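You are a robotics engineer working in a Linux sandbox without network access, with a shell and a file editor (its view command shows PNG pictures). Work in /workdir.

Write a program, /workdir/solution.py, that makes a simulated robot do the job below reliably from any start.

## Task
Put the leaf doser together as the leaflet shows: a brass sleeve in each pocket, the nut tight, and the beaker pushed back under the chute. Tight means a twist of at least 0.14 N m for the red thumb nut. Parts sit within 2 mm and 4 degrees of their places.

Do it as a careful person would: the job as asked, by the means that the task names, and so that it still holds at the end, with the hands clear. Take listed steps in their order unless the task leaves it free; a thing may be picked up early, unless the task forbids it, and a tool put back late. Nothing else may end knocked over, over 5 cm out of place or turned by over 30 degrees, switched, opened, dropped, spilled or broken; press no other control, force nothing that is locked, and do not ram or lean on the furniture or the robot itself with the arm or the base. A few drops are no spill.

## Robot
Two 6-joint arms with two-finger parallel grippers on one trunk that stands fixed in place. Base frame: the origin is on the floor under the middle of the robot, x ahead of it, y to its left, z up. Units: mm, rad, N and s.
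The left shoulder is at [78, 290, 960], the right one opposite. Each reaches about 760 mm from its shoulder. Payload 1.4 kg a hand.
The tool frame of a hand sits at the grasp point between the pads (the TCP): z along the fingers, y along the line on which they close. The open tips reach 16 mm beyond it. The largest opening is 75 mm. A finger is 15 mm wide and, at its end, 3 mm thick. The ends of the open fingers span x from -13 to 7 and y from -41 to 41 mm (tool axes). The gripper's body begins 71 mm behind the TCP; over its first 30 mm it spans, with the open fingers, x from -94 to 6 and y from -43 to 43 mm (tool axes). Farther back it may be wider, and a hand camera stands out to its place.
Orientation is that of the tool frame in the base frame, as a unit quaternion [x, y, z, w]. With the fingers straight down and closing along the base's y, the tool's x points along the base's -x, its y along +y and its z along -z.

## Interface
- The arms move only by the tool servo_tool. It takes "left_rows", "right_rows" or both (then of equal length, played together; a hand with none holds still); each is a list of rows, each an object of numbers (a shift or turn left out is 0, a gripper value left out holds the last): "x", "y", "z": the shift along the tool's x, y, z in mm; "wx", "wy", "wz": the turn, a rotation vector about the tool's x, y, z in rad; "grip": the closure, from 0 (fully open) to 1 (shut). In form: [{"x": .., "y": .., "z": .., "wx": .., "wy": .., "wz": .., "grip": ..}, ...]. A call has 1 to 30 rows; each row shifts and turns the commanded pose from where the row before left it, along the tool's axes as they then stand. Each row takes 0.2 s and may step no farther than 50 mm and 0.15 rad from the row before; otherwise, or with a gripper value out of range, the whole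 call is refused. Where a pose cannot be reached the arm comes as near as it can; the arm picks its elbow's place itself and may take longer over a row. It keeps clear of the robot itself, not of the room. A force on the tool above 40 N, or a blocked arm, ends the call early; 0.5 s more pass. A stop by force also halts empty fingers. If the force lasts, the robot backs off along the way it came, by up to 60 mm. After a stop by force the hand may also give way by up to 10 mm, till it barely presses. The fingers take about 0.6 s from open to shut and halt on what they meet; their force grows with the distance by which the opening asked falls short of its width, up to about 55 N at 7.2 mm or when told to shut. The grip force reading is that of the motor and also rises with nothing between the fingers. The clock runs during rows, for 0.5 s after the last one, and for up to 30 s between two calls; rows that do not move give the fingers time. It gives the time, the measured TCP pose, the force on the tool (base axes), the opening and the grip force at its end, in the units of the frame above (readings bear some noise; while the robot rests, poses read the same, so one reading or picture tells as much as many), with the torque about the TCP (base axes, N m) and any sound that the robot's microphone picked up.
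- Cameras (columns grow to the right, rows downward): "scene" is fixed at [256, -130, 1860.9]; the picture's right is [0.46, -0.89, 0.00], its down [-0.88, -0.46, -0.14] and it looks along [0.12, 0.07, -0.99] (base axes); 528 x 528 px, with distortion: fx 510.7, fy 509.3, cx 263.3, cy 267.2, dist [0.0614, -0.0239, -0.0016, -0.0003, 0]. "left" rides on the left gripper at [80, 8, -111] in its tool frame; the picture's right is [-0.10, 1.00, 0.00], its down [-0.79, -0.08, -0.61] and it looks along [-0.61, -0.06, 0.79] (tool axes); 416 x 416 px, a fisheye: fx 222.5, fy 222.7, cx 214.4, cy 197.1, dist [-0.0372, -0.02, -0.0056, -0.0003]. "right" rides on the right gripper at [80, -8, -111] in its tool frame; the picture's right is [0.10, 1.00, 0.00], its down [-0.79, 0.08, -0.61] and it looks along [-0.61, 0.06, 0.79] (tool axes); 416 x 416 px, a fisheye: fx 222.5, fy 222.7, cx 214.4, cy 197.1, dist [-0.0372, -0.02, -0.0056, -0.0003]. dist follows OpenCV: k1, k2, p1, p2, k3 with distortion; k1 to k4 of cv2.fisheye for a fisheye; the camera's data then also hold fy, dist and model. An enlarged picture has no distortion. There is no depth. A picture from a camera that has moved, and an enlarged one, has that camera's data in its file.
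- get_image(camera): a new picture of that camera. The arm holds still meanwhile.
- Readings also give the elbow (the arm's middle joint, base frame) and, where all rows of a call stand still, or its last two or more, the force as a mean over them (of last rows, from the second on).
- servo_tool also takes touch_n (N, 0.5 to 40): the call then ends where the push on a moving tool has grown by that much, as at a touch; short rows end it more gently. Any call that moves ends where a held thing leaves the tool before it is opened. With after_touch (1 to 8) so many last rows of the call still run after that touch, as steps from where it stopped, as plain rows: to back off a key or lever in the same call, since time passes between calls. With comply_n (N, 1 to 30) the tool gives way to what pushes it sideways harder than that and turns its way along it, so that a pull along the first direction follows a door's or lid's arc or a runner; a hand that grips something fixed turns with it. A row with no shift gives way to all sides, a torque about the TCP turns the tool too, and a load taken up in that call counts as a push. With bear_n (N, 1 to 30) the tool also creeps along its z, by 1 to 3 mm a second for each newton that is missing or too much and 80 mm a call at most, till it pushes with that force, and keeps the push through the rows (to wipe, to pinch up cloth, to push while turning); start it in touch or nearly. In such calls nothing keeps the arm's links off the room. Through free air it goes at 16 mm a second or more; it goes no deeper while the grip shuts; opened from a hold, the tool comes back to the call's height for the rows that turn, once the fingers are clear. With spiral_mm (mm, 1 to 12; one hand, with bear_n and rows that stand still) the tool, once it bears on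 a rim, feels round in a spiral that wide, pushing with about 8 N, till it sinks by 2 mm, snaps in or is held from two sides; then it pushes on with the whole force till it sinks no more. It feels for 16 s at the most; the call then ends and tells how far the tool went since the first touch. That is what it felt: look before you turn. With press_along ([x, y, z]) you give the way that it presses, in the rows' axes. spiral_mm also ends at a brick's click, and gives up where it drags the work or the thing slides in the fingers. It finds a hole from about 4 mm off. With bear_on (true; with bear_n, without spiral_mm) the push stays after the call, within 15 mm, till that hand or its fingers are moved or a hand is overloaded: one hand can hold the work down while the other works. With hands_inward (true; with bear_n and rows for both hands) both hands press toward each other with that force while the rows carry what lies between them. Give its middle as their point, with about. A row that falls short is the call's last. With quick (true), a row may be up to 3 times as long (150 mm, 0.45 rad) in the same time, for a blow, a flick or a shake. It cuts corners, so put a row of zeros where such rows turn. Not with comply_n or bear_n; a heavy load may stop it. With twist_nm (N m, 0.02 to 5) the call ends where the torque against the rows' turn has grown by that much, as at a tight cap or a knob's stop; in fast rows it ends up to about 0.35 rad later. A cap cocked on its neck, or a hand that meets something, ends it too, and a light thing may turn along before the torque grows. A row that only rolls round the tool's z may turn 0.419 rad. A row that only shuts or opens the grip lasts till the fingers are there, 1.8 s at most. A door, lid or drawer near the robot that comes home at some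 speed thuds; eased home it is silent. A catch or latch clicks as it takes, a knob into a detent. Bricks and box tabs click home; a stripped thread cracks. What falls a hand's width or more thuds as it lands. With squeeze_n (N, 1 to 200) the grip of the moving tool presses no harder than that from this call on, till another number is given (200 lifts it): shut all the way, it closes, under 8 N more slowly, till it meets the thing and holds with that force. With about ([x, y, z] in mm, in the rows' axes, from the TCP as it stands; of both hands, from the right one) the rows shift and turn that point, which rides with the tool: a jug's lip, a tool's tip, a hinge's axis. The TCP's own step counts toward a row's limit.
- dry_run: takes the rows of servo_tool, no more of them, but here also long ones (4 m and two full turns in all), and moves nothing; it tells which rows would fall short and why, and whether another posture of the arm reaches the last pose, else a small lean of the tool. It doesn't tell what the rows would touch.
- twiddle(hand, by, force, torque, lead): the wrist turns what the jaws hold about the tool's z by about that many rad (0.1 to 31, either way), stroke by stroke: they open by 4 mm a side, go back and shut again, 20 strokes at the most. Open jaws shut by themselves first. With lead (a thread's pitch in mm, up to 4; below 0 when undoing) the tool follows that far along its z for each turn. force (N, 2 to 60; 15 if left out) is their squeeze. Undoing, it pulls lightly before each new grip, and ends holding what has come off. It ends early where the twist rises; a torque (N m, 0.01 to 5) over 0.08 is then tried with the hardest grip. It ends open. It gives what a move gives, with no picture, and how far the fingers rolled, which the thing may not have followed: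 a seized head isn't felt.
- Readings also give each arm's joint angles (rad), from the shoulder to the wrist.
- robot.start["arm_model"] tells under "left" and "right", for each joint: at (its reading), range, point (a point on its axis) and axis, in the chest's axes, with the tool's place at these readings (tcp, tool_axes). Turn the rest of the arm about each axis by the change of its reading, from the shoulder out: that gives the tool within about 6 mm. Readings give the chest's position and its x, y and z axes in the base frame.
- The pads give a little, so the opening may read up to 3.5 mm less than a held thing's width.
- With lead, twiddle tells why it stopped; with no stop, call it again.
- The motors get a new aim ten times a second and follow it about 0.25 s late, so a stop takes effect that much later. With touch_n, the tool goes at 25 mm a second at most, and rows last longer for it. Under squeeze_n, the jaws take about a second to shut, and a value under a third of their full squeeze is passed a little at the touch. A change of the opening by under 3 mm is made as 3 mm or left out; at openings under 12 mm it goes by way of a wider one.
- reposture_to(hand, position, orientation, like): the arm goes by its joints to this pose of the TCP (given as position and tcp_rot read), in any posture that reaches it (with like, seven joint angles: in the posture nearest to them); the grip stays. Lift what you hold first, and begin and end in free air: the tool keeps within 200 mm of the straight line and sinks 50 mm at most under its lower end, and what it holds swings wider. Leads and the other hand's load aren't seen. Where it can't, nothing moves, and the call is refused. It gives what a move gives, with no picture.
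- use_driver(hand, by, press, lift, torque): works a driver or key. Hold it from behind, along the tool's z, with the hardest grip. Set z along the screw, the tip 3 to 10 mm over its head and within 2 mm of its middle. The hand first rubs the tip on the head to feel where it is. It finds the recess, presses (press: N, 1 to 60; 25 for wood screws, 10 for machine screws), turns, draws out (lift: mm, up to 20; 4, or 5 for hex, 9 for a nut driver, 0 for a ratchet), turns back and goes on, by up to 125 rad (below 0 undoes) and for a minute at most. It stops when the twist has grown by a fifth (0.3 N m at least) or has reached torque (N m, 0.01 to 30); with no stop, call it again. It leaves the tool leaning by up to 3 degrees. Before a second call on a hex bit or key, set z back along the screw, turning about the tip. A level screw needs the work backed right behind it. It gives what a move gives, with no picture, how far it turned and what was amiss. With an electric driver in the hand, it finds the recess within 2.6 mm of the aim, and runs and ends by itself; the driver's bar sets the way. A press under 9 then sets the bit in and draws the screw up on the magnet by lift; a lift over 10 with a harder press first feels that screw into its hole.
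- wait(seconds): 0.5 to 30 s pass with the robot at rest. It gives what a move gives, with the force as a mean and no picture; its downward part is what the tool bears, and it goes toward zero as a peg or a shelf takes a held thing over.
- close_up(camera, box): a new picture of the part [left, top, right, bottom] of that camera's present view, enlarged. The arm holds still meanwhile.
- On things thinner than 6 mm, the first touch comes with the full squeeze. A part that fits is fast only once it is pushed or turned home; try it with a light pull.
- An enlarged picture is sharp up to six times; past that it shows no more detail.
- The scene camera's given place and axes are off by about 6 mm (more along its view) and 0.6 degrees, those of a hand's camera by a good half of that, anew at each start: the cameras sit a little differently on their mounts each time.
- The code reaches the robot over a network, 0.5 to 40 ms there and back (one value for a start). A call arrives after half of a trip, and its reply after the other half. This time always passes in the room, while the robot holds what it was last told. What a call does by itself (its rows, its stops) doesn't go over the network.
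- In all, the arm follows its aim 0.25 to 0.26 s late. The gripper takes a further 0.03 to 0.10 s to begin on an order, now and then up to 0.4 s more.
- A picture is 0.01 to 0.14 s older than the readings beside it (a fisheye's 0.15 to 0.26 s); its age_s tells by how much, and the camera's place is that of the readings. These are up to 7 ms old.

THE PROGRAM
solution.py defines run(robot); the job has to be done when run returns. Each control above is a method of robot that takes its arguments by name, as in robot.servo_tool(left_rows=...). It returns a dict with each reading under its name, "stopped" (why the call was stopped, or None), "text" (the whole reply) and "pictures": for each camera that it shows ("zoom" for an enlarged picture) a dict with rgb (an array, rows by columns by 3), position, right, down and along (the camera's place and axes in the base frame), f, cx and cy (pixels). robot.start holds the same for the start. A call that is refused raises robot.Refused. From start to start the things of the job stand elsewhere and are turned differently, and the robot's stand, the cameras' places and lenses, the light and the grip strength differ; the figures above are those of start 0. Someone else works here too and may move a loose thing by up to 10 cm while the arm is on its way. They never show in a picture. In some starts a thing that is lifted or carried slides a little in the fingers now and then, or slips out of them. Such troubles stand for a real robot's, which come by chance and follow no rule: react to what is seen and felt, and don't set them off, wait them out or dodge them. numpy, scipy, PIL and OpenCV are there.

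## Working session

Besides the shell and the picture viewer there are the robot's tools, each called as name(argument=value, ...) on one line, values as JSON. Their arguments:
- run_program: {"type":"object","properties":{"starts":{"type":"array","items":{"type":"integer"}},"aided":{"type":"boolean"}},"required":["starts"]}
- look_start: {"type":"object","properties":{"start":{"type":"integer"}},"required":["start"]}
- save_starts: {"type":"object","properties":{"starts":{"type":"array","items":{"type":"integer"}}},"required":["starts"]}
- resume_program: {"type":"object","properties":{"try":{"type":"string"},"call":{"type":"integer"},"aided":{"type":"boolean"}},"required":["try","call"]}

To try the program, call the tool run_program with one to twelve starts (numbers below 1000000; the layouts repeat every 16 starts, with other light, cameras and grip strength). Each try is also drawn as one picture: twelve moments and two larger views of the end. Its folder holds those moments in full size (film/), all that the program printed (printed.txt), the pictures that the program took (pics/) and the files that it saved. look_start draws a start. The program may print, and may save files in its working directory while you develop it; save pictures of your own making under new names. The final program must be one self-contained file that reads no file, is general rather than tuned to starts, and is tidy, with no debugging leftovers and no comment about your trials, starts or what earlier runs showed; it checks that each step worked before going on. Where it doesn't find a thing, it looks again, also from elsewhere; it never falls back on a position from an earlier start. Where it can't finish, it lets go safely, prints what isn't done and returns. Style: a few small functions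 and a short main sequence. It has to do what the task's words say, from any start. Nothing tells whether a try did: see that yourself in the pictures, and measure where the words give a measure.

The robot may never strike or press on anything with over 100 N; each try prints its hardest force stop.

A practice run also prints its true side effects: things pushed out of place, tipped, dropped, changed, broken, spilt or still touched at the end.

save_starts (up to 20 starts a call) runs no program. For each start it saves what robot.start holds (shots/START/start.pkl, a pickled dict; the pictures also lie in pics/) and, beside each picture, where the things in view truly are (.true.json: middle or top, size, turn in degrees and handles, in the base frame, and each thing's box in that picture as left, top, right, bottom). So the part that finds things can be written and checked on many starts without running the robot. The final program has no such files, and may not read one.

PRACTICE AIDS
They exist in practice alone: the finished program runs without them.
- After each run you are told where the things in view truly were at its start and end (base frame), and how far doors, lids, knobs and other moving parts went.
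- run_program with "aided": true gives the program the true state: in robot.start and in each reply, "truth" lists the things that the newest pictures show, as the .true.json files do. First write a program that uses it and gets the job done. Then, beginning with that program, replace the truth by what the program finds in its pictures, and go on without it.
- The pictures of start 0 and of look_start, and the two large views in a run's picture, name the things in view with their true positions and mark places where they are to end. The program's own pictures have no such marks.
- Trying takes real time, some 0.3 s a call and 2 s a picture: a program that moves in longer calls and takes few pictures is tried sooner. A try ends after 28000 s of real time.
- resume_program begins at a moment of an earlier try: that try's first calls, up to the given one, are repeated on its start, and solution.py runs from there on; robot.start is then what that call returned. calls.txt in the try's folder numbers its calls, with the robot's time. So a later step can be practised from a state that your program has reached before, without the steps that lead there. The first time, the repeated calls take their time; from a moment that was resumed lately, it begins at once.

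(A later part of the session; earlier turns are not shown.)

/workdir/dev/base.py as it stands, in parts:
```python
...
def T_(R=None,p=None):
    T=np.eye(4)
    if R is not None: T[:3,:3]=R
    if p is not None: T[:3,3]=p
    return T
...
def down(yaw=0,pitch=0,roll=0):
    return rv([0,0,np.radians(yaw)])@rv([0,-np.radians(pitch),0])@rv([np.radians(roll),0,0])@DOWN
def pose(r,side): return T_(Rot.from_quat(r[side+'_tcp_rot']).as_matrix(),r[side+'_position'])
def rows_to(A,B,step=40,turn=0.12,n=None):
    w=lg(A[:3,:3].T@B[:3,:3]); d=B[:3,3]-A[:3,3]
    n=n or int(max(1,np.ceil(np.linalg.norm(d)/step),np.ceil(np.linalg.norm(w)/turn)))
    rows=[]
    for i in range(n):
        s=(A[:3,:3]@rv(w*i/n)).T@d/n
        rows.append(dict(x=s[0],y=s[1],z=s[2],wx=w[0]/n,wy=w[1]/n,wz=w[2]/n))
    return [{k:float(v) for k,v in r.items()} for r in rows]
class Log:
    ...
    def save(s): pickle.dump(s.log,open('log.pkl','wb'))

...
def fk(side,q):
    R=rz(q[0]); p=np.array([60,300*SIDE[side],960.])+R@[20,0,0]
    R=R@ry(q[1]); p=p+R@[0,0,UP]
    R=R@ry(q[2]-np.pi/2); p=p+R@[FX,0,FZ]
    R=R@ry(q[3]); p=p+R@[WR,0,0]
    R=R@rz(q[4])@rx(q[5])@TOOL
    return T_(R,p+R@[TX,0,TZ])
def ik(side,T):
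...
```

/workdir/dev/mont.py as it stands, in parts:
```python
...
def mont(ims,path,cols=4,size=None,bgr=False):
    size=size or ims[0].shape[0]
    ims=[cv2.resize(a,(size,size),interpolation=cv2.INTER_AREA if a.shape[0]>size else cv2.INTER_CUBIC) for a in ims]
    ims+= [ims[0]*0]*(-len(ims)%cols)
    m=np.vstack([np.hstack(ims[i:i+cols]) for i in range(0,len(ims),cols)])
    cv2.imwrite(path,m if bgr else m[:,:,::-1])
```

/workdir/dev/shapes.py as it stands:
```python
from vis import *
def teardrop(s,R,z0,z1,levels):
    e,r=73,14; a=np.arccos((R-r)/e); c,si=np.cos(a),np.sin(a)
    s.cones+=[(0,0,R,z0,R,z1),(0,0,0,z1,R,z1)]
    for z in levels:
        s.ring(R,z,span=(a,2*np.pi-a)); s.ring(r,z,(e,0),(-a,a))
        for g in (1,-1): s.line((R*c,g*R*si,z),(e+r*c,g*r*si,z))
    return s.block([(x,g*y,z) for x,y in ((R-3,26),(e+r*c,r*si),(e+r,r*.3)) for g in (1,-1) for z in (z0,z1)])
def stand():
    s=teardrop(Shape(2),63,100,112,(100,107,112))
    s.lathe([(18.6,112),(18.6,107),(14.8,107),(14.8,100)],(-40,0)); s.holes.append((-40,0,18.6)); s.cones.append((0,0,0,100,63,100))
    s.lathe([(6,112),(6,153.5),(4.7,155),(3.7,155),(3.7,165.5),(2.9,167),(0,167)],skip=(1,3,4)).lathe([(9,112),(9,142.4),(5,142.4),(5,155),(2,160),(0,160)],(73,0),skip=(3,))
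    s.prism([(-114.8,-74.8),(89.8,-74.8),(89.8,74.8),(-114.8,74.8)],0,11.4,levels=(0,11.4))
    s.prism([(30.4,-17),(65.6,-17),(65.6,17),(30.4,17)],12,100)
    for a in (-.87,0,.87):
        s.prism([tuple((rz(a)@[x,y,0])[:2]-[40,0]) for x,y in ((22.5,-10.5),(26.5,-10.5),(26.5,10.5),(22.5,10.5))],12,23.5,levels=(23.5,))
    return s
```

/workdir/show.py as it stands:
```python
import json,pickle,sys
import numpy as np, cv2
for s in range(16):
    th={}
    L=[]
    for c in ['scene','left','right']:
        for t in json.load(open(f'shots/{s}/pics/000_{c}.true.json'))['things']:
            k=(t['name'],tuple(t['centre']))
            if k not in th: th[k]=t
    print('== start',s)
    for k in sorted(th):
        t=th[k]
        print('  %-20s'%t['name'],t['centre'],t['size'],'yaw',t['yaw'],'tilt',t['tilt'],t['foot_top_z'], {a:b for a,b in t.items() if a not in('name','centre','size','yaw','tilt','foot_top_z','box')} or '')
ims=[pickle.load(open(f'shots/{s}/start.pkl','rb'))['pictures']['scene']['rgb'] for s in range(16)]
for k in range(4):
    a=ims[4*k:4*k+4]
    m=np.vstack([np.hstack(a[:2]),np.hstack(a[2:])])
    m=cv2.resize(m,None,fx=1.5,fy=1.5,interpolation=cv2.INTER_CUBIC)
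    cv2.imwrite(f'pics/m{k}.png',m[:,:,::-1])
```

```bash
cd /workdir && python3 show.py | head -60; cat dev/cal1.py dev/cal2.py; cat dev/dims.py; ls runs/007_start0 runs/007_start0/pics | head -70
```

```text
== start 0
  brass dosing sleeve  [378.0, 206.0, 755.0] [30.0, 30.0, 30.0] yaw -168.0 tilt 0 [740.0, 770.0] 
  brass dosing sleeve  [419.0, 281.0, 755.0] [30.0, 30.0, 30.0] yaw 20.0 tilt 0 [740.0, 770.0] 
  brass dosing sleeve  [455.0, 366.0, 745.0] [30.0, 30.0, 30.0] yaw -5.0 tilt 0 [730.0, 760.0] 
  brass dosing sleeve  [553.0, 381.0, 745.0] [30.0, 30.0, 30.0] yaw -97.0 tilt 0 [730.0, 760.0] 
  brass dosing sleeve  [603.0, 239.0, 749.0] [30.0, 30.0, 30.0] yaw 157.0 tilt 23 [728.0, 770.0] 
  catch beaker         [371.0, -210.0, 761.0] [43.0, 43.0, 42.0] yaw -90.0 tilt 0 [740.0, 782.0] 
  copper chute         [358.0, 109.0, 759.0] [36.0, 36.0, 39.0] yaw 41.0 tilt 0 [740.0, 779.0] 
  doser board          [465.0, -10.0, 745.0] [720.0, 240.0, 30.0] yaw -90.0 tilt 0 [730.0, 760.0] 
  doser stand          [455.0, -10.0, 824.0] [150.0, 205.0, 167.0] yaw -90.0 tilt 0 [740.0, 907.0] 
  dosing wheel         [484.0, 178.0, 761.0] [119.0, 119.0, 42.0] yaw -101.0 tilt 0 [740.0, 782.0] 
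  hopper lid           [400.0, -335.0, 754.0] [82.0, 82.0, 28.0] yaw -176.0 tilt 0 [740.0, 768.0] 
  red thumb nut        [375.0, -135.0, 756.0] [31.0, 31.0, 32.0] yaw -90.0 tilt 0 [740.0, 772.0] 
  steel hopper         [530.0, -333.0, 797.0] [80.0, 80.0, 115.0] yaw -66.0 tilt 0 [740.0, 855.0] 
  wheel cover          [497.0, -182.0, 754.0] [124.0, 149.0, 28.0] yaw -98.0 tilt 0 [740.0, 768.0] 
== start 1
  brass dosing sleeve  [311.0, 253.0, 744.0] [30.0, 30.0, 30.0] yaw -95.0 tilt 90 [723.0, 766.0] 
  brass dosing sleeve  [442.0, 446.0, 745.0] [30.0, 30.0, 30.0] yaw 89.0 tilt 0 [730.0, 760.0] 
  brass dosing sleeve  [445.0, 382.0, 755.0] [30.0, 30.0, 30.0] yaw -27.0 tilt 0 [740.0, 770.0] 
  brass dosing sleeve  [504.0, 433.0, 745.0] [30.0, 30.0, 30.0] yaw 152.0 tilt 0 [730.0, 760.0] 
  brass dosing sleeve  [569.0, 419.0, 745.0] [30.0, 30.0, 30.0] yaw -108.0 tilt 0 [730.0, 760.0] 
  catch beaker         [330.0, -176.0, 757.0] [43.0, 43.0, 42.0] yaw 128.0 tilt 20 [727.0, 787.0] 
  copper chute         [390.0, 175.0, 759.0] [36.0, 36.0, 39.0] yaw -90.0 tilt 0 [740.0, 779.0] 
  doser board          [465.0, 40.0, 745.0] [720.0, 240.0, 30.0] yaw -90.0 tilt 0 [730.0, 760.0] 
  doser stand          [455.0, 40.0, 824.0] [150.0, 205.0, 167.0] yaw -90.0 tilt 0 [740.0, 907.0] 
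  dosing wheel         [526.0, 259.0, 761.0] [119.0, 119.0, 42.0] yaw 164.0 tilt 0 [740.0, 782.0] 
  hopper lid           [382.0, -326.0, 753.0] [82.0, 82.0, 28.0] yaw 100.0 tilt 16 [727.0, 779.0] 
  red thumb nut        [375.0, -85.0, 756.0] [31.0, 31.0, 32.0] yaw -90.0 tilt 0 [740.0, 772.0] 
  steel hopper         [478.0, -370.0, 765.0] [80.0, 80.0, 115.0] yaw 109.0 tilt 78 [707.0, 823.0] 
  wheel cover          [497.0, -132.0, 754.0] [124.0, 149.0, 28.0] yaw -98.0 tilt 0 [740.0, 768.0] 
== start 2
  brass dosing sleeve  [377.0, 310.0, 755.0] [30.0, 30.0, 30.0] yaw 40.0 tilt 0 [740.0, 770.0] 
  brass dosing sleeve  [396.0, 396.0, 755.0] [30.0, 30.0, 30.0] yaw 35.0 tilt 0 [740.0, 770.0] 
  brass dosing sleeve  [434.0, 484.0, 744.0] [30.0, 30.0, 30.0] yaw 178.0 tilt 90 [726.0, 763.0] 
  brass dosing sleeve  [510.0, 474.0, 745.0] [30.0, 30.0, 30.0] yaw -165.0 tilt 0 [730.0, 760.0] 
  brass dosing sleeve  [603.0, 397.0, 745.0] [30.0, 30.0, 30.0] yaw 81.0 tilt 0 [730.0, 760.0] 
  catch beaker         [334.0, -92.0, 758.0] [43.0, 43.0, 42.0] yaw 52.0 tilt 26 [726.0, 790.0] 
  copper chute         [390.0, 225.0, 759.0] [36.0, 36.0, 39.0] yaw -90.0 tilt 0 [740.0, 779.0] 
  doser board          [465.0, 90.0, 745.0] [720.0, 240.0, 30.0] yaw -90.0 tilt 0 [730.0, 760.0] 
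  doser stand          [455.0, 90.0, 824.0] [150.0, 205.0, 167.0] yaw -90.0 tilt 0 [740.0, 907.0] 
  dosing wheel         [499.0, 262.0, 761.0] [119.0, 119.0, 42.0] yaw -73.0 tilt 0 [740.0, 782.0] 
  hopper lid           [336.0, -261.0, 752.0] [82.0, 82.0, 28.0] yaw -132.0 tilt 14 [724.0, 780.0] 
  red thumb nut        [408.0, -120.0, 756.0] [31.0, 31.0, 32.0] yaw -53.0 tilt 0 [740.0, 772.0] 
  steel hopper         [533.0, -324.0, 762.0] [80.0, 80.0, 115.0] yaw 9.0 tilt 72 [691.0, 833.0] 
  wheel cover          [540.0, -109.0, 754.0] [124.0, 149.0, 28.0] yaw -114.0 tilt 0 [740.0, 768.0] 
== start 3
  brass dosing sleeve  [476.0, 366.0, 745.0] [30.0, 30.0, 30.0] yaw 134.0 tilt 0 [730.0, 760.0] 
  brass dosing sleeve  [480.0, 190.0, 755.0] [30.0, 30.0, 30.0] yaw -90.0 tilt 0 [740.0, 770.0] 
  brass dosing sleeve  [576.0, 241.0, 755.0] [30.0, 30.0, 30.0] yaw 114.0 tilt 0 [740.0, 770.0] 
  brass dosing sleeve  [578.0, 321.0, 755.0] [30.0, 30.0, 30.0] yaw 13.0 tilt 0 [740.0, 770.0] 
  brass dosing sleeve  [648.0, 366.0, 745.0] [30.0, 30.0, 30.0] yaw 178.0 tilt 0 [730.0, 760.0] 
  catch beaker         [471.0, -210.0, 761.0] [43.0, 43.0, 42.0] yaw -90.0 tilt 0 [740.0, 782.0] 
  copper chute         [452.0, 105.0, 759.0] [36.0, 36.0, 39.0] yaw 38.0 tilt 0 [740.0, 779.0] 
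  doser board          [565.0, -10.0, 745.0] [720.0, 240.0, 30.0] yaw -90.0 tilt 0 [730.0, 760.0] 
  doser stand          [555.0, -10.0, 824.0] [150.0, 205.0, 167.0] yaw -90.0 tilt 0 [740.0, 907.0] 
  dosing wheel         [692.0, 158.0, 760.0] [119.0, 119.0, 42.0] yaw 177.0 tilt 9 [730.0, 791.0] 
  hopper lid           [458.0, -332.0, 754.0] [82.0, 82.0, 28.0] yaw 26.0 tilt 0 [740.0, 768.0] 
  red thumb nut        [512.0, -153.0, 756.0] [31.0, 31.0, 32.0] yaw 18.0 tilt 0 [740.0, 772.0] 
  steel hopper         [595.0, -369.0, 797.0] [80.0, 80.0, 115.0] yaw 60.0 tilt 0 [740.0, 855.0] 
  wheel cover          [650.0, -201.0, 754.0] [124.0, 149.0, 28.0] yaw -130.0 tilt 0 [740.0, 768.0] 
import sys; sys.path.insert(0,'dev')
from shapes import *; from mont import *
sh=stand(); out={}
for s,c in ((0,[467.5,-10]),(2,[467.5,90]),(7,[517.5,-60]),(14,[467.5,-60])):
    L=pickle.load(open(f'runs/007_start{s}/log.pkl','rb')); S=T_(None,[*c,740]); ims=[]
    for n,k,r in L:
        if n=='servo_tool': prev=last if 'last' in dir() else r; last=r; cmd=k['cmd']
        if k.get('tag')=='stand':
            v=View(r['pictures']['zoom']); C0=inv(v.T)@S; t=time.time(); side=k['camera']
            c_=[]
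            for kk in (.95,1,1.05):
              for a in (-.04,.04):
                C=C0@T_(rx(a),[0,0,112])@T_(None,[0,0,-112]); C=C.copy(); C[:3,3]+=(kk-1)*app(C,[0,0,112]); c_.append(slide(sh,C,v,70,cell=4))
            C=max(c_,key=lambda b:b[0])[1]
            C,H,q=refine(sh,C,[(v,np.eye(4))],C0,np.diag(1/np.array([20,20,20,.07,.07,.07])**2),stages=((16,50),(10,30),(6,10),(4,1)))
            W=v.T@C; 
            if s==2: print(s,side,'%.2f'%q,app(W,[0,0,112])-app(S,[0,0,112]),np.degrees(lg(W[:3,:3])),np.degrees(jread(last,side)).round(),'%.1f'%(time.time()-t))
            out.setdefault((s,side),[]).append(dict(q=jread(last,side),qp=jread(prev,side),cmd=cmd[1],cam=v.T,C=C,H=H,score=q,read=pose(last,side),S=S)); ims.append(draw(sh,C,v,scale=1)[::-1,::-1])
    print(s,np.array([o['score'] for side in SIDE for o in out[s,side]]))
pickle.dump(out,open('dev/cal1.pkl','wb'))
import sys; sys.path.insert(0,'dev')
from vis import *
from scipy.optimize import least_squares
D=pickle.load(open('dev/cal1.pkl','rb'))
def chain(side,q):
    R=rz(q[0]); p0=np.array([60,300*SIDE[side],960.]); A=[R[:,2]]; P=[p0]
    p=p0+R@[20,0,0]; A.append(R[:,1]); P.append(p); R=R@ry(q[1]); p=p+R@[0,0,UP]; A.append(R[:,1]); P.append(p)
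    R=R@ry(q[2]-np.pi/2); p=p+R@[FX,0,FZ]; A.append(R[:,1]); P.append(p); R=R@ry(q[3]); p=p+R@[WR,0,0]; A.append(R[:,2]); P.append(p)
    R=R@rz(q[4]); A.append(R[:,0]); P.append(p); R=R@rx(q[5])@TOOL
    return np.array(A),np.array(P),T_(R,p+R@[TX,0,TZ])
def grav(side,q):
    A,P,T=chain(side,q); M=[(1,1.3,(P[1]+P[2])/2),(2,1.0,(P[2]+P[3])/2),(3,.45,(P[3]+P[4])/2),(5,1.0,app(T,[-38,0,-105]))]
    return np.array([sum(np.cross(c-P[j],[0,0,-9.81e-3*m])@A[j] for k,m,c in M if k>=j) for j in range(6)])
if __name__=='__main__':
  for key,obs in D.items():
    side=key[1]
    for o in obs:
        o['g']=grav(side,o['q']); o['mount']=inv(o['read'])@o['cam']; qc=ik(side,o['cmd']); o['dir']=np.sign(o['q']-o['qp']); o['err']=qc-o['q']
    M0=obs[0]['mount']; M0=T_(Rot.from_matrix([o['mount'][:3,:3] for o in obs]).mean().as_matrix(),np.mean([o['mount'][:3,3] for o in obs],0))
    for o in obs: o['q']=ik(side,o['cam']@inv(M0))
    for use in ('o','oc','ocb','ocbs'):
        def res(x,raw=False):
            out=[]
            for o in obs:
                q=o['q']+x[:6]+('c' in use)*x[12:18]*o['g']+('b' in use)*x[18:24]*np.where(abs(o['g'])>.15,np.sign(o['g']),-o['dir'])+('s' in use)*x[24:30]*(o['q']-[0,.4,1.4,.8,0,0])
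                C=inv(step_(fk(side,q)@M0,x[6:12]))@o['S']; E=diff(o['C']@T_(None,[0,0,112]),C@T_(None,[0,0,112]))
                out.append(E*[1,1,1,57.3,57.3,57.3])
            out=np.array(out)
            if raw: return out
            return np.r_[(out/[.4,.4,.4,.15,.15,.15]).ravel(),x/np.r_[[.03]*6,[2]*3,[.005]*3,.005,.005,.005,.02,.02,.02,[.01]*6,[.02]*6]]
        r=least_squares(res,np.zeros(30)); x=r.x
        print(key,use,'rms',res(x,True).std(0),end=' ')
        if use=='ocbs' or use=='oc': print('\n   off',np.degrees(x[:6]),'mount',x[6:9],np.degrees(x[9:12]),'comp',np.degrees(x[12:18]),'bl',np.degrees(x[18:24]),'sc',100*x[24:30])
        else: print()
  for key,obs in list(D.items())[:4]:
    print(key)
    E=np.array([o['err']*o['dir'] for o in obs])*1000; print(' lag med',np.median(E,0),'sd',E.std(0))
  for o in D[2,'right']: print(o['err']*1000,np.degrees(o['q']-o['qp']).round(),o['g'])
import sys; sys.path.insert(0,'dev')
from vis import *; from mont import *
def bundle(make,par,obs,free,sigmas=(4,3,2,1.5,1,1,0.8,0.8),sd=1.0):
    par=dict(par); p0=dict(par); obs=[list(o) for o in obs]; priors=[o[1].copy() for o in obs]
    for sigma in sigmas:
        sh=make(**par); shs=[make(**{**par,k:par[k]+1e-4}) for k in free]; m=len(free); N=m+6*len(obs)
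        blocks=[]
        for i,(vs,C,sdv) in enumerate(obs):
          for v in (vs if isinstance(vs,list) else [vs]):
            eye=inv(C)[:3,3]; P,D=sh.edges(eye); X=app(C,P); u=project(v.p,X)
            k=(u>4).all(1)&(u<v.w-5).all(1)&~sh.hides(P,eye)
            u,n=image_edges(P[k],D[k],C,v); J=np.zeros((k.sum(),N))
            for j,s2 in enumerate(shs):
                P2=s2.edges(eye)[0]
                if len(P2)==len(P): J[:,j]=((project(v.p,app(C,P2[k]))-u)*n).sum(1)/1e-4
            for j,e in enumerate(np.eye(6)*1e-4): J[:,m+6*i+j]=((project(v.p,app(step_(C,e),P[k]))-u)*n).sum(1)/1e-4
            blocks.append((J,*match(v,u,n,sigma)))
        J,d,w=(np.vstack(a) for a in zip(*blocks))
        info=np.diag(np.r_[[1/sd**2]*m,np.concatenate([1/np.array(o[2],float)**2 for o in obs])])
        e=np.r_[[par[k]-p0[k] for k in free],np.concatenate([np.r_[(inv(p)@o[1])[:3,3],lg((inv(p)@o[1])[:3,:3])] for p,o in zip(priors,obs)])]; x=np.zeros(N)
        for _ in range(8):
            p=w*np.exp(-0.5*((d-(J@x)[:,None])/sigma)**2); tot=p.sum(1); W=tot/(tot+0.15)/(6*max(sigma,1)**2)*np.minimum(1,0.3+tot)
            H=J.T@(J*W[:,None]); x=np.linalg.solve(H+info,J.T@(W*(p*d).sum(1)/(tot+1e-9))-info@e)
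        for j,k in enumerate(free): par[k]+=x[j]
        for i,o in enumerate(obs): o[1]=step_(o[1],x[m+6*i:m+6*i+6])
    s=np.sqrt(np.diag(np.linalg.inv(H+info)))
    print(' '.join('%s=%.2f(%.2f)'%(k,par[k],s[j]) for j,k in enumerate(free)),'q %.2f'%p.max(1).mean())
    return par,obs
def coarse(sh,C,v,reach=90,dist=(0.92,0.96,1,1.04,1.08),tilt=(0,),cell=3):
    best=(-9,C)
    for k in dist:
        for a in tilt:
            C2=C.copy(); C2[:3,3]*=k; C2[:3,:3]=rx(a)@C2[:3,:3]
            best=max(best,slide(sh,C2,v,reach,cell=cell),key=lambda b:b[0])
    return best
def nut(R=15.2,z1=19,z2=30.5,r=7.5,F=14,f=3,b=4,H=32):
    return Shape(1).lathe([(b,0),(F,0),(F,f),(r,f),(r,z1),(R,z1),(R,z2),(b,H),(b,0)])
def beaker(R=21.5,r=20,f=2,H=42): return Shape(1).lathe([(0,0),(R,0),(R,H),(r,H),(r,f),(0,f)])
def lid(R=41,z0=8,z1=10.5,R2=40,z2=11.5,k=8,k2=6.5,z3=26.5,P=37,p=35,H=28,z4=11.5): return Shape(1.5).lathe([(0,0),(p,0),(P,z0),(R,z0),(R,z1),(R2,z2),(k,z4),(k,z3),(k2,H),(0,H)])
def hopper(R=40,r=38.5,z1=72,z0=38,n=13,n0=12,zc=2,H=115): return Shape(2).lathe([(10,0),(n0,0),(n,zc),(n,z0),(R,z1),(R,H),(r,H),(r,z1+.5),(10,z0+1),(10,0)],skip=(3,4,7,8))
def chute(R=18,r=12,z1=35,b=14.5,z0=8,b0=12.3,H=39,r0=10.5): return Shape(1).lathe([(r0,0),(b0,0),(b,z0),(b,z1),(R,z1),(R,H),(r,H),(r0,0)],skip=(2,))
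def sleeve(R=14,r=11.7,c=13,z=2,H=30): return Shape(1).lathe([(r,0),(c,0),(R,z),(R,H-z),(c,H),(r,H),(r,0)],skip=(2,3))
def wheel(R=58.5,h=30,k=10,b=5.2,p=14.5,d=37,H=42):
    s=Shape(1.5).lathe([(b,0),(R,0),(R,h),(k,h),(k,H),(b,H),(b,0)])
    for a in np.arange(5)*2*np.pi/5:
        at=d*np.cos(a),d*np.sin(a); s.lathe([(p,0),(p,h)],at); s.holes.append((*at,p))
    return s
def ear(s,R,e,r,z0,z1,levels):
    a=np.arccos((R-r)/e); c,si=np.cos(a),np.sin(a)
    s.cones+=[(0,0,R,z0,R,z1),(0,0,0,z1,R,z1)]
    for z in levels:
        s.ring(R,z,span=(a,2*np.pi-a)); s.ring(r,z,(e,0),(-a,a))
        for g in (1,-1): s.line((R*c,g*R*si,z),(e+r*c,g*r*si,z))
    s.block([(x,g*y,z) for x,y in ((R*.9,R*.7),(e+r*c,r*si),(e+r,r*.3)) for g in (1,-1) for z in (z0,z1)])
def cover(R=62,e=75,r=12,h=14,b=10.5,d=37,c=17,ci=13.5,p=4.5,H=28,n=11):
    s=Shape(1.5); ear(s,R,e,r,0,h,(0,h)); s.lathe([(b,0),(b,h)]).lathe([(c,h),(c,H),(ci,H),(ci,h)],(d,0)).lathe([(p,0),(p,h)],(e,0)).lathe([(n,h),(n,0)],(d,0))
    s.holes+=[(0,0,b),(d,0,n),(e,0,p)]; return s
def stand(R=62,e=75,r=12,h=110,t1=4,t2=12,d=37,cb=18.3,cz=4,ch=15,sp=5,z1=154,st=3.9,H=167,po=8,pz=141,pi=4,pt=158,x0=-120,L=205,W=75,bz=10):
    s=Shape(1.5); ear(s,R,e,r,h-t2,h,(h,h-t1,h-t2))
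    s.lathe([(cb,h),(cb,h-cz),(ch,h-cz),(ch,h-t2)],(-d,0)); s.holes.append((-d,0,cb)); s.cones.append((0,0,0,h-t2,R,h-t2))
    s.lathe([(sp,h),(sp,z1),(st,z1),(st,H),(0,H)],skip=(2,)).lathe([(po,h),(po,pz),(pi,pz),(pi,pt-5),(2,pt),(0,pt)],(e,0),skip=(3,))
    s.prism([(x0,-W),(x0+L,-W),(x0+L,W),(x0,W)],0,bz,levels=(0,)); s.ring(1e-3,bz)
    s.block([(x,y,z) for x in (35,70) for y in (-15,15) for z in (bz,h-t2)])
    return s
if __name__=='__main__':
    import inspect
    L=pickle.load(open('runs/005_start0/log.pkl','rb')); Z=[r['pictures']['zoom'] for n,k,r in L if n=='close_up']
    S=[(k['thing'],r['pictures']['zoom'],s) for s in (0,8,6) for n,k,r in pickle.load(open(f'runs/006_start{s}/log.pkl','rb')) if n=='close_up']
    todo={'nut':(nut,[375,-135],0,[0]),'beaker':(beaker,[371,-210],0,[2,3]),'lid':(lid,[400,-335],0,[4,5]),'cover':(cover,[485,-180],-8,[6,7]),'hopper':(hopper,[530,-333],0,[8,9]),'chute':(chute,[358,109],0,[26,27]),'sleeve':(sleeve,[378,206],0,[28,29]),'wheel':(wheel,[484,178],-11,[30,31])}
    ims=[]
    for name in sys.argv[1:]:
        make,xy,yaw,idx=todo[name]; par={k:float(v.default) for k,v in inspect.signature(make).parameters.items()}
        sh=make(**par); obs=[]
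        lst=[(Z[i],xy) for i in idx]+([(Z[1],[397,-114])] if name=='nut' else [])
        for p,xy_ in lst:
            v=View(p); C=inv(v.T)@T_(rz(np.radians(yaw)),[*xy_,740]); sc,C=coarse(sh,C,v,150,tilt=(-.05,0,.05))
            C,_,q=fit(sh,C,[(v,np.eye(4))]); obs.append((v,C,[30,30,30,.2,.2,.2]))
        for t,p,s in S:
            if name in t['name'] and t['tilt']==0 and not (name=='lid')^('lid' in t['name']) and (s!=8 or name in('chute',)) and (name!='sleeve' or s==0) and (s!=6 or name not in('chute','hopper')):
                yw=np.radians(t['yaw']+90); o=np.array([*t['centre'][:2],t['foot_top_z'][0]])-(rz(yw)@[12.5,0,0] if name=='cover' else 0)
                v=View(p); C=inv(v.T)@T_(rz(yw),o); sc,C=coarse(sh,C,v,80,dist=(1,))
                C,_,q=fit(sh,C,[(v,np.eye(4))],info=np.diag(1/np.array([5,5,4,.01,.01,.1])**2)); obs.append((v,C,[5,5,4,.01,.01,.1]))
        print(name,len(obs))
        par,obs=bundle(make,par,obs,[k for k in par if k!='H'],sd=1.5)
        par,obs=bundle(make,par,obs,[k for k in par],sigmas=(1.5,1,.8,.8))
        sh=make(**par); ims+=[draw(sh,C,v)[::-1,::-1] for v,C,_ in obs[:2]]
        for v,C,_ in obs[:2]: W=v.T@C; print('  ',W[:3,3],np.degrees(lg(W[:3,:3])))
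    mont(ims,'pics/a.png',4,480)
runs/007_start0:
calls.txt
film
film.png
log.pkl
pics
printed.txt
solution.py

runs/007_start0/pics:
000_left.json
000_left.png
000_right.json
000_right.png
000_scene.json
000_scene.png
005_zoom.json
005_zoom.png
007_zoom.json
007_zoom.png
009_zoom.json
009_zoom.png
012_zoom.json
012_zoom.png
015_zoom.json
015_zoom.png
018_zoom.json
018_zoom.png
020_zoom.json
020_zoom.png
022_zoom.json
022_zoom.png
026_zoom.json
026_zoom.png
028_zoom.json
028_zoom.png
031_zoom.json
031_zoom.png
033_zoom.json
033_zoom.png
036_zoom.json
036_zoom.png
038_zoom.json
038_zoom.png
040_zoom.json
040_zoom.png
042_zoom.json
042_zoom.png
045_zoom.json
045_zoom.png
047_zoom.json
047_zoom.png
049_zoom.json
049_zoom.png
051_zoom.json
051_zoom.png
054_zoom.json
054_zoom.png
056_zoom.json
056_zoom.png
060_zoom.json
060_zoom.png
062_zoom.json
062_zoom.png
064_zoom.json
064_zoom.png
066_zoom.json
066_zoom.png
069_zoom.json
069_zoom.pngTraceback (most recent call last):
  File "/workdir/show.py", line 13, in <module>
    print('  %-20s'%t['name'],t['centre'],t['size'],'yaw',t['yaw'],'tilt',t['tilt'],t['foot_top_z'], {a:b for a,b in t.items() if a not in('name','centre','size','yaw','tilt','foot_top_z','box')} or '')
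    ~~~~~^^^^^^^^^^^^^^^^^^^^^^^^^^^^^^^^^^^^^^^^^^^^^^^^^^^^^^^^^^^^^^^^^^^^^^^^^^^^^^^^^^^^^^^^^^^^^^^^^^^^^^^^^^^^^^^^^^^^^^^^^^^^^^^^^^^^^^^^^^^^^^^^^^^^^^^^^^^^^^^^^^^^^^^^^^^^^^^^^^^^^^^^^^^^^^^^^
BrokenPipeError: [Errno 32] Broken pipe
```

View /workdir/start0/pics/000_scene.png

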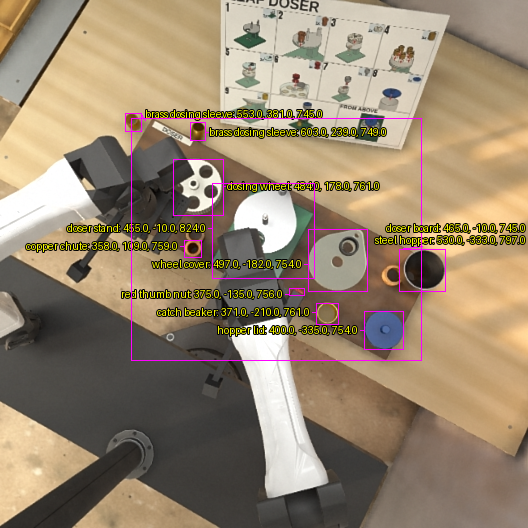

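```bash
cd /workdir && cat > dev/lay.py <<'E'
import pickle,json,glob
SH={'brass dosing sleeve':'sleeve','catch beaker':'beaker','copper chute':'chute','doser board':'board','doser stand':'stand','dosing wheel':'wheel','hopper lid':'lid','red thumb nut':'nut','steel hopper':'hopper','wheel cover':'cover'}
def truth(s):
    out={}
    for f in glob.glob(f'/workdir/shots/{s}/pics/*.true.json'):
        d=json.load(open(f)); d=d if isinstance(d,list) else d.get('things',d)
        for t in d: out[t['name'],tuple(t['centre'])]=t
    return sorted(out.values(),key=lambda t:(t['name'],t['centre']))
if __name__=='__main__':
  for s in range(16):
    print(s,' '.join('%s(%d,%d,%d%s)'%(SH.get(t['name'],t['name'])[:3],*t['centre'],(' T%d Y%d'%(t['tilt'],t['yaw']) if t['tilt'] else ' Y%d'%t['yaw'] if 'cover' in t['name'] else '')) for t in truth(s) if 'board' not in t['name']))
E
python3 dev/lay.py; ls pics; cat dev/mont.py; python3 -c "
import pickle
s=pickle.load(open('shots/0/start.pkl','rb')); print(s.keys()); print(s['text'][:1500])"
```

```text
0 sle(378,206,755) sle(419,281,755) sle(455,366,745) sle(553,381,745) sle(603,239,749 T23 Y157) bea(371,-210,761) chu(358,109,759) sta(455,-10,824) whe(484,178,761) lid(400,-335,754) nut(375,-135,756) hop(530,-333,797) cov(497,-182,754 Y-98)
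1 sle(311,253,744 T90 Y-95) sle(442,446,745) sle(445,382,755) sle(504,433,745) sle(569,419,745) bea(330,-176,757 T20 Y128) chu(390,175,759) sta(455,40,824) whe(526,259,761) lid(382,-326,753 T16 Y100) nut(375,-85,756) hop(478,-370,765 T78 Y109) cov(497,-132,754 Y-98)
2 sle(377,310,755) sle(396,396,755) sle(434,484,744 T90 Y178) sle(510,474,745) sle(603,397,745) bea(334,-92,758 T26 Y52) chu(390,225,759) sta(455,90,824) whe(499,262,761) lid(336,-261,752 T14 Y-132) nut(408,-120,756) hop(533,-324,762 T72 Y9) cov(540,-109,754 Y-114)
3 sle(476,366,745) sle(480,190,755) sle(576,241,755) sle(578,321,755) sle(648,366,745) bea(471,-210,761) chu(452,105,759) sta(555,-10,824) whe(692,158,760 T9 Y177) lid(458,-332,754) nut(512,-153,756) hop(595,-369,797) cov(650,-201,754 Y-130)
4 sle(356,310,744 T90 Y-81) sle(426,385,755) sle(555,426,745) sle(628,333,755) sle(668,410,744 T90 Y118) bea(404,-190,761) chu(410,254,759) sta(505,40,824) whe(550,240,761) lid(399,-328,753 T15 Y-28) nut(416,-102,756) hop(574,-291,797) cov(547,-132,754 Y-98)
5 sle(412,76,744 T90 Y-93) sle(461,206,755) sle(512,248,755) sle(571,321,745) sle(721,269,744 T90 Y-84) bea(434,-287,758 T26 Y27) chu(490,75,759) whe(600,140,761) lid(478,-425,753 T16 Y120) nut(475,-185,756) hop(633,-399,797) cov(597,-232,754 Y-98)
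6 sle(436,460,745) sle(481,295,755) sle(515,204,755) sle(548,434,745) sle(603,346,755) bea(383,-156,758 T25 Y143) chu(440,175,759) sta(504,40,824) whe(625,200,761) lid(431,-315,754) nut(355,-77,745 T91 Y87) hop(572,-286,797) cov(547,-132,754 Y-98)
7 sle(355,161,745 T91 Y86) sle(431,339,745) sle(445,221,755) sle(522,277,755) sle(629,241,755) bea(407,-276,761) chu(350,50,744 T92 Y82) sta(505,-60,824) whe(550,140,761) lid(410,-380,754) nut(351,-154,745 T91 Y86) hop(616,-377,797) cov(595,-227,754 Y176)
8 sle(311,136,744 T90 Y-92) sle(393,359,745) sle(428,329,745 T90 Y-2) sle(464,241,755) sle(506,336,745) bea(371,-260,761) chu(352,77,759) sta(455,-60,824) whe(529,111,761) lid(341,-407,754 T17 Y64) nut(380,-194,756) hop(518,-415,797) cov(540,-251,754 Y156)
9 sle(416,296,755) sle(457,146,755) sle(486,322,745) sle(542,340,744 T90 Y4) sle(577,261,755) bea(421,-260,761) chu(356,135,744 T90 Y-89) whe(616,136,761) lid(441,-403,754) nut(425,-185,756) hop(550,-383,797) cov(547,-232,754 Y-98)
10 sle(511,174,755) sle(525,356,745) sle(542,224,755) sle(549,275,755) sle(618,346,745) bea(521,-260,761) chu(500,113,759) whe(691,175,761) lid(511,-403,754) nut(764,-361,745 T90 Y-82) hop(665,-350,797) cov(647,-232,754 Y-98)
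11 sle(430,240,755) sle(454,433,744 T90 Y175) sle(470,293,755) sle(508,354,755) sle(664,416,745 T90 Y124) bea(421,-160,761) chu(403,160,759) sta(505,40,824) whe(577,225,761) lid(385,-254,752 T14 Y-116) nut(524,-260,756) hop(689,-297,762 T72 Y-102) cov(568,-131,754 Y-8)
12 sle(442,230,755) sle(481,445,745) sle(538,353,755) sle(614,429,745) sle(615,344,755) bea(405,-150,761) chu(352,333,744 T92 Y82) sta(505,40,824) whe(550,240,761) lid(390,-289,754 T17 Y36) nut(423,-70,756) hop(601,-374,762 T71 Y-103) cov(547,-132,754 Y-98)
13 sle(421,339,755) sle(436,401,745) sle(443,176,755) sle(507,386,745) sle(566,372,745) bea(421,-210,761) chu(440,125,759) whe(571,169,761) lid(443,-310,754) nut(402,-149,756) hop(597,-344,797) cov(547,-182,754 Y-98)
14 sle(370,213,755) sle(393,295,755) sle(426,126,755) sle(492,336,745 T90 Y4) sle(568,317,745) bea(371,-260,761) chu(299,140,744 T90 Y91) sta(455,-60,824) whe(558,172,761) lid(364,-394,754) nut(375,-185,756) hop(474,-360,797) cov(497,-232,754 Y-98)
15 sle(430,140,755) sle(430,202,755) sle(454,361,745) sle(572,272,755) sle(657,207,745) bea(416,-245,761) chu(440,75,759) sta(505,-60,824) whe(550,140,761) lid(430,-387,754) nut(425,-185,756) hop(629,-360,797) cov(547,-232,754 Y-98)
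a.png
b.png
m0.png
m1.png
m2.png
m3.png
import cv2,numpy as np
def mont(ims,path,cols=4,size=None,bgr=False):
    size=size or ims[0].shape[0]
    ims=[cv2.resize(a,(size,size),interpolation=cv2.INTER_AREA if a.shape[0]>size else cv2.INTER_CUBIC) for a in ims]
    ims+= [ims[0]*0]*(-len(ims)%cols)
    m=np.vstack([np.hstack(ims[i:i+cols]) for i in range(0,len(ims),cols)])
    cv2.imwrite(path,m if bgr else m[:,:,::-1])
dict_keys(['stopped', 'text', 'time_s', 'left_position', 'left_tcp_rot', 'left_contact_force', 'left_torque', 'left_finger_gap', 'left_gripper_force', 'left_joint angles', 'left_elbow', 'right_position', 'right_tcp_rot', 'right_contact_force', 'right_torque', 'right_finger_gap', 'right_gripper_force', 'right_joint angles', 'right_elbow', 'chest position', 'chest axes', 'pictures', 'arm_model'])
time_s: 0.0
left_position: [302.4, 148.2, 1013.5]
left_tcp_rot: [0.001, 1.0, 0.003, 0.01]
left_contact_force: [0.2, -0.2, 0.2]
left_torque: [0.0, 0.02, -0.03]
left_finger_gap: 74.9
left_gripper_force: 0.0
left_joint angles: [0.494, 0.194, 0.0, 1.475, 1.457, 1.585, 0.492]
left_elbow: [121.8, 265.9, 1218.9]
right_position: [259.0, -84.0, 1013.7]
right_tcp_rot: [-0.002, 1.0, 0.008, 0.0]
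right_contact_force: [-0.2, -1.1, 0.1]
right_torque: [0.0, -0.02, -0.01]
right_finger_gap: 74.9
right_gripper_force: 0.1
right_joint angles: [0.721, 0.202, 0.0, 1.47, 1.461, 1.559, 0.717]
right_elbow: [115.0, -252.0, 1219.1]
chest position: [-0.2, 0.0, 959.9]
chest axes: [[1.0, 0.0004, 0.0], [-0.0004, 1.0, 0.0], [0.0, 0.0, 1.0]]
```

```bash
cd /workdir && python3 - <<'E'
import sys; sys.path.insert(0,'dev')
from base import *; from mont import *
L=pickle.load(open('runs/007_start0/log.pkl','rb'))
ims=[r['pictures']['zoom']['rgb'] for n,k,r in L if k.get('tag')=='finger'][4:]
L2=pickle.load(open('runs/007_start7/log.pkl','rb'))
ims+=[r['pictures']['zoom']['rgb'] for n,k,r in L2 if k.get('tag')=='finger'][:4]
mont(ims,'pics/a.png',4,400)
E
```

```text
(no output)
```

View /workdir/pics/a.png

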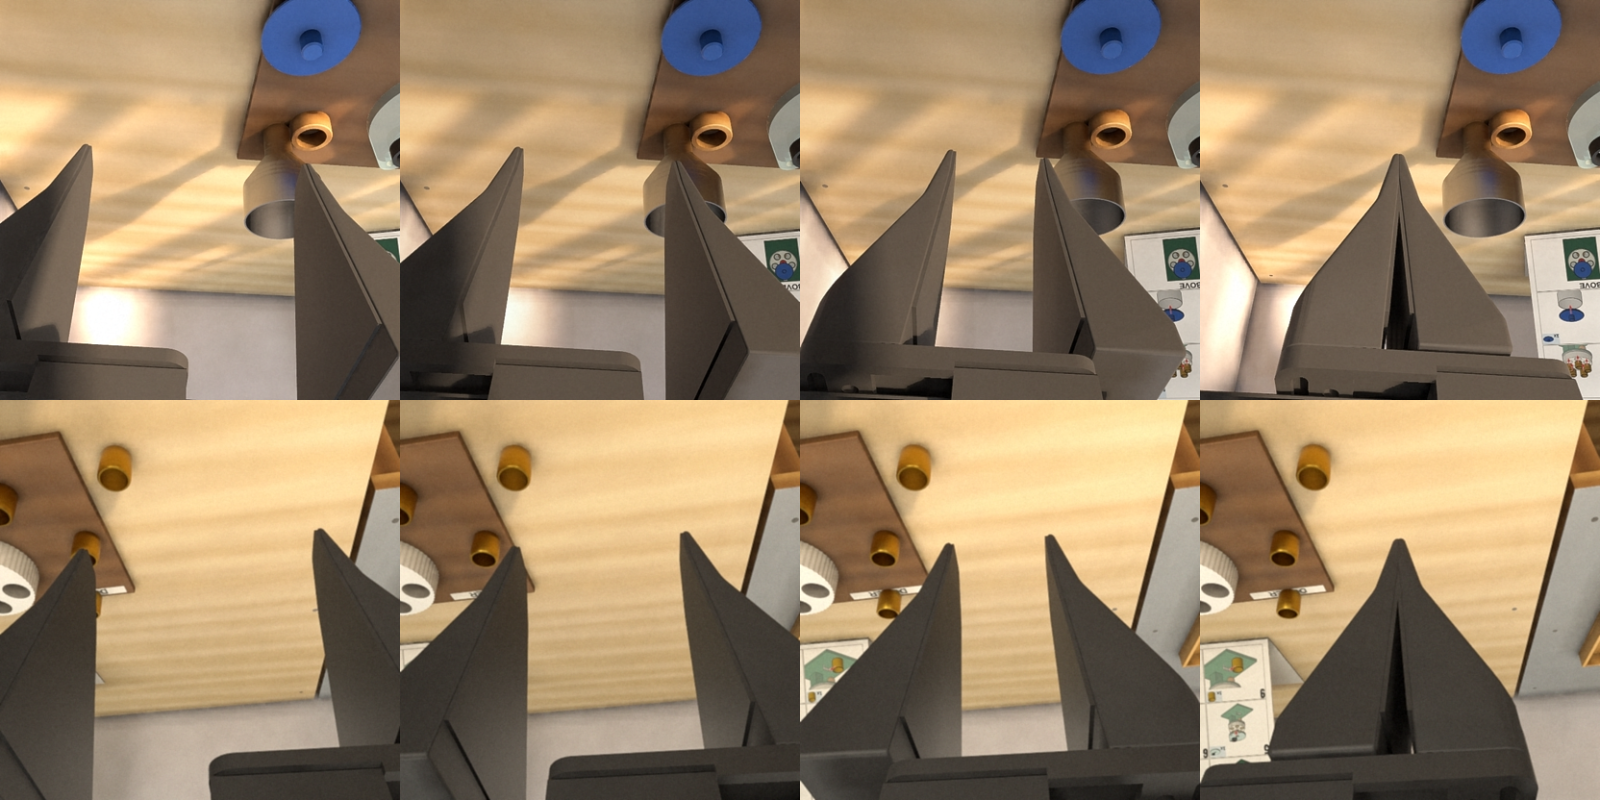

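```bash
cd /workdir && python3 - <<'E'
import sys; sys.path.insert(0,'dev')
from base import *; from mont import *
L=pickle.load(open('runs/007_start0/log.pkl','rb'))
r=[r for n,k,r in L if n=='servo_tool'][14]
print({k:v for k,v in r.items() if k not in('truth','pictures')})
z=[r for n,k,r in L if n=='close_up'][10]
print({k:v for k,v in z['pictures']['zoom'].items() if k!='rgb'}); print(z['text'])
ims=[]
for s in (0,7):
  L=pickle.load(open(f'runs/007_start{s}/log.pkl','rb'))
  ims+=[r['pictures']['zoom']['rgb'][::-1,::-1] for n,k,r in L if k.get('tag')=='other']
  ims+=[r['pictures']['right']['rgb'][::-1,::-1] for n,k,r in L if n=='get_image']
mont(ims,'pics/a.png',4,416)
for d in ('003','004'):
  L=pickle.load(open(f'runs/{d}_start0/log.pkl','rb'))
  for n,k,r in L:
    if n=='dry_run': print(r); break
E
```

```text
{'stopped': None, 'text': "time_s: 32.2\nleft_position: [471.2, 24.1, 978.3]\nleft_tcp_rot: [0.553, 0.813, -0.109, 0.148]\nleft_contact_force: [-2.5, 0.7, -1.2]\nleft_torque: [0.0, -0.11, 0.0]\nleft_finger_gap: 74.9\nleft_gripper_force: 0.1\nleft_joint angles: [0.564, 0.895, 0.0, 0.529, 1.422, 1.346, -0.597]\nleft_elbow: [251.0, 179.1, 1125.1]\nright_position: [297.7, -429.8, 978.7]\nright_tcp_rot: [0.002, 0.986, 0.0, 0.168]\nright_contact_force: [-1.1, 1.0, 0.9]\nright_torque: [0.01, 0.05, 0.02]\nright_finger_gap: 74.9\nright_gripper_force: 0.0\nright_joint angles: [-0.525, -0.133, 0.0, 1.946, 1.031, 1.405, -0.497]\nright_elbow: [47.0, -293.0, 1222.1]\nleft joints allow a turn about the tool's z of: [1.396, -0.349]\nchest position: [-0.2, 0.0, 959.9]\nchest axes: [[1.0, 0.0, 0.0], [0.0, 1.0, 0.0], [0.0, 0.0, 1.0]]", 'time_s': 32.2, 'left_position': [471.2, 24.1, 978.3], 'left_tcp_rot': [0.553, 0.813, -0.109, 0.148], 'left_contact_force': [-2.5, 0.7, -1.2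], 'left_torque': [0.0, -0.11, 0.0], 'left_finger_gap': 74.9, 'left_gripper_force': 0.1, 'left_joint angles': [0.564, 0.895, 0.0, 0.529, 1.422, 1.346, -0.597], 'left_elbow': [251.0, 179.1, 1125.1], 'right_position': [297.7, -429.8, 978.7], 'right_tcp_rot': [0.002, 0.986, 0.0, 0.168], 'right_contact_force': [-1.1, 1.0, 0.9], 'right_torque': [0.01, 0.05, 0.02], 'right_finger_gap': 74.9, 'right_gripper_force': 0.0, 'right_joint angles': [-0.525, -0.133, 0.0, 1.946, 1.031, 1.405, -0.497], 'right_elbow': [47.0, -293.0, 1222.1], "left joints allow a turn about the tool's z of": [1.396, -0.349], 'chest position': [-0.2, 0.0, 959.9], 'chest axes': [[1.0, 0.0, 0.0], [0.0, 1.0, 0.0], [0.0, 0.0, 1.0]]}
{'position': array([ 437.7,  134.7, 1051.9]), 'right': array([0.96, 0.28, 0.02]), 'down': array([ 0.13, -0.5 ,  0.86]), 'along': array([ 0.25, -0.82, -0.52]), 'f': 326.3, 'cx': 250.7, 'cy': 426.2, 'age_s': 0.201}
1.47 times; it has an f, cx and cy of its ownTraceback (most recent call last):
  File "<stdin>", line 15, in <module>
FileNotFoundError: [Errno 2] No such file or directory: 'runs/003_start0/log.pkl'
```

View /workdir/pics/a.png

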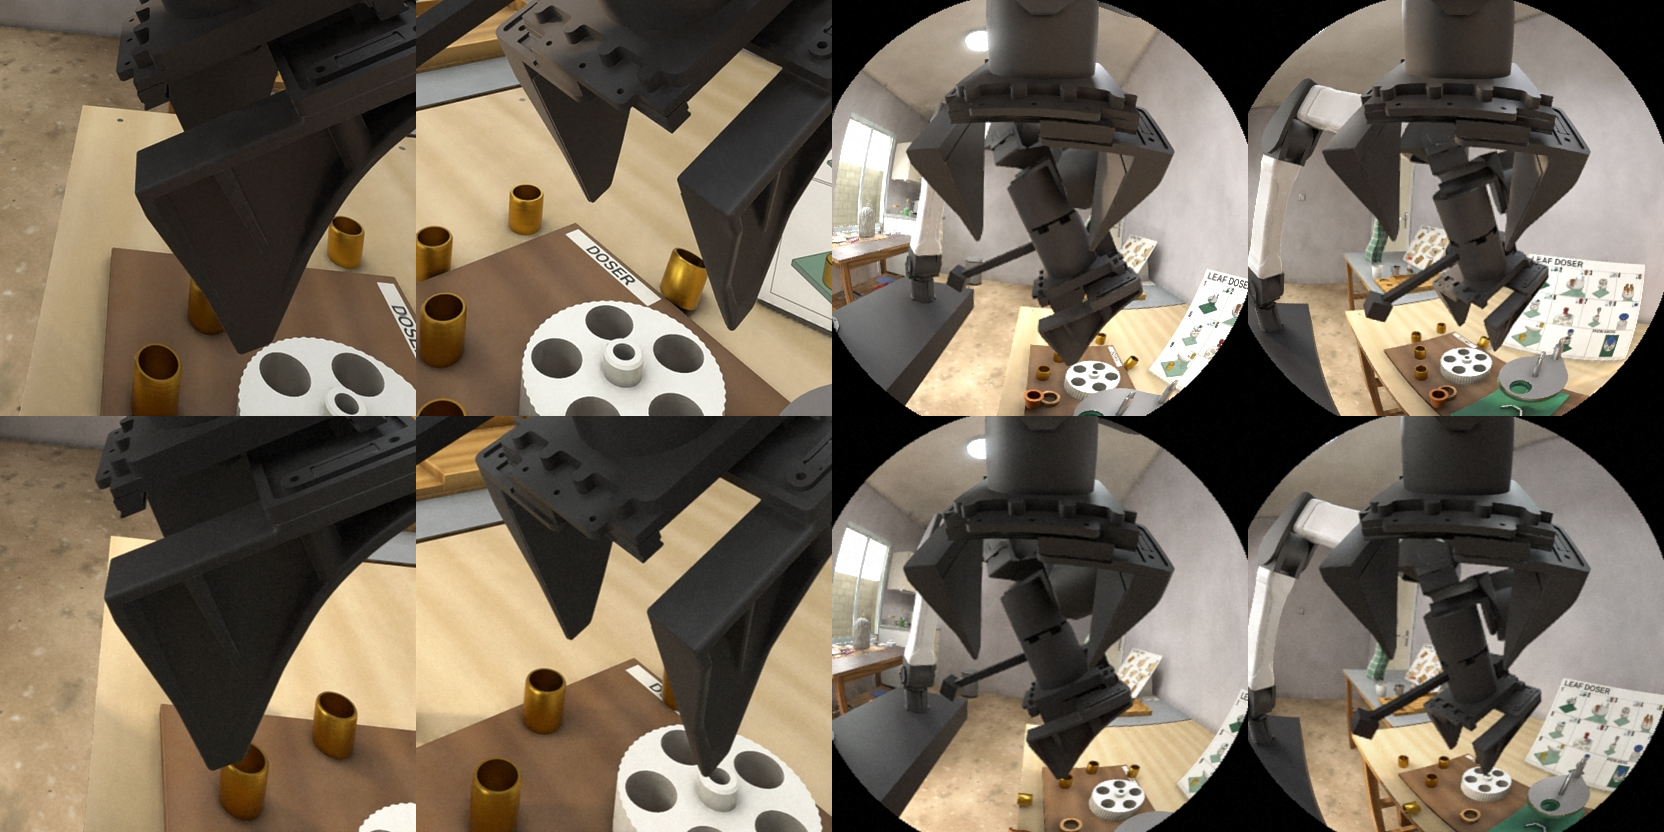

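```bash
cd /workdir && cat > solution.py <<'E'
import sys; sys.path.insert(0,'/workdir/dev')
from base import *
def run(robot):
    robot=Log(robot); side='right'
    st={'T':pose(robot.start,side)}
    def path(qs,tag,**kw):
        rows=[]
        for q in qs:
            T=fk(side,q); rows+=rows_to(st['T'],T); st['T']=T
        r=robot.servo_tool(right_rows=rows,**kw); robot.log[-1][1].update(tag=tag,q=np.array(qs[-1]))
        if r['stopped']: print(r['stopped'])
        return r
    q0=ik(side,T_(down(25,35),[450,-60,960])); qs=ik(side,st['T'])
    path([qs+(q0-qs)*t for t in np.linspace(0,1,12)[1:]],'go')
    print(robot.dry_run(right_rows=[{'x':1}]))
    for j in range(5):
        q=q0.copy()
        for d,n in ((1,10),(-1,20),(1,10)):
            for i in range(n):
                q[j]+=d*(0.0025 if j else 0.0012); path([q.copy()],('ramp',j))
    rng=np.random.default_rng(1); lag=np.array([4.5,13.5,10.5,10,9.5,6.5])*1e-3
    for n,hold in ((8,1),(12,1),(16,1),(6,2),(10,2)):
        for k in range(5):
            q=q0+rng.normal(size=6)*0.02; path([q],'pre')
            path([q0+lag*1.5*(1-i/n)*(-1)**i for i in range(n+1) for _ in range(hold)],('dither',n,hold))
    robot.save()
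E
```

```text
(no output)
```

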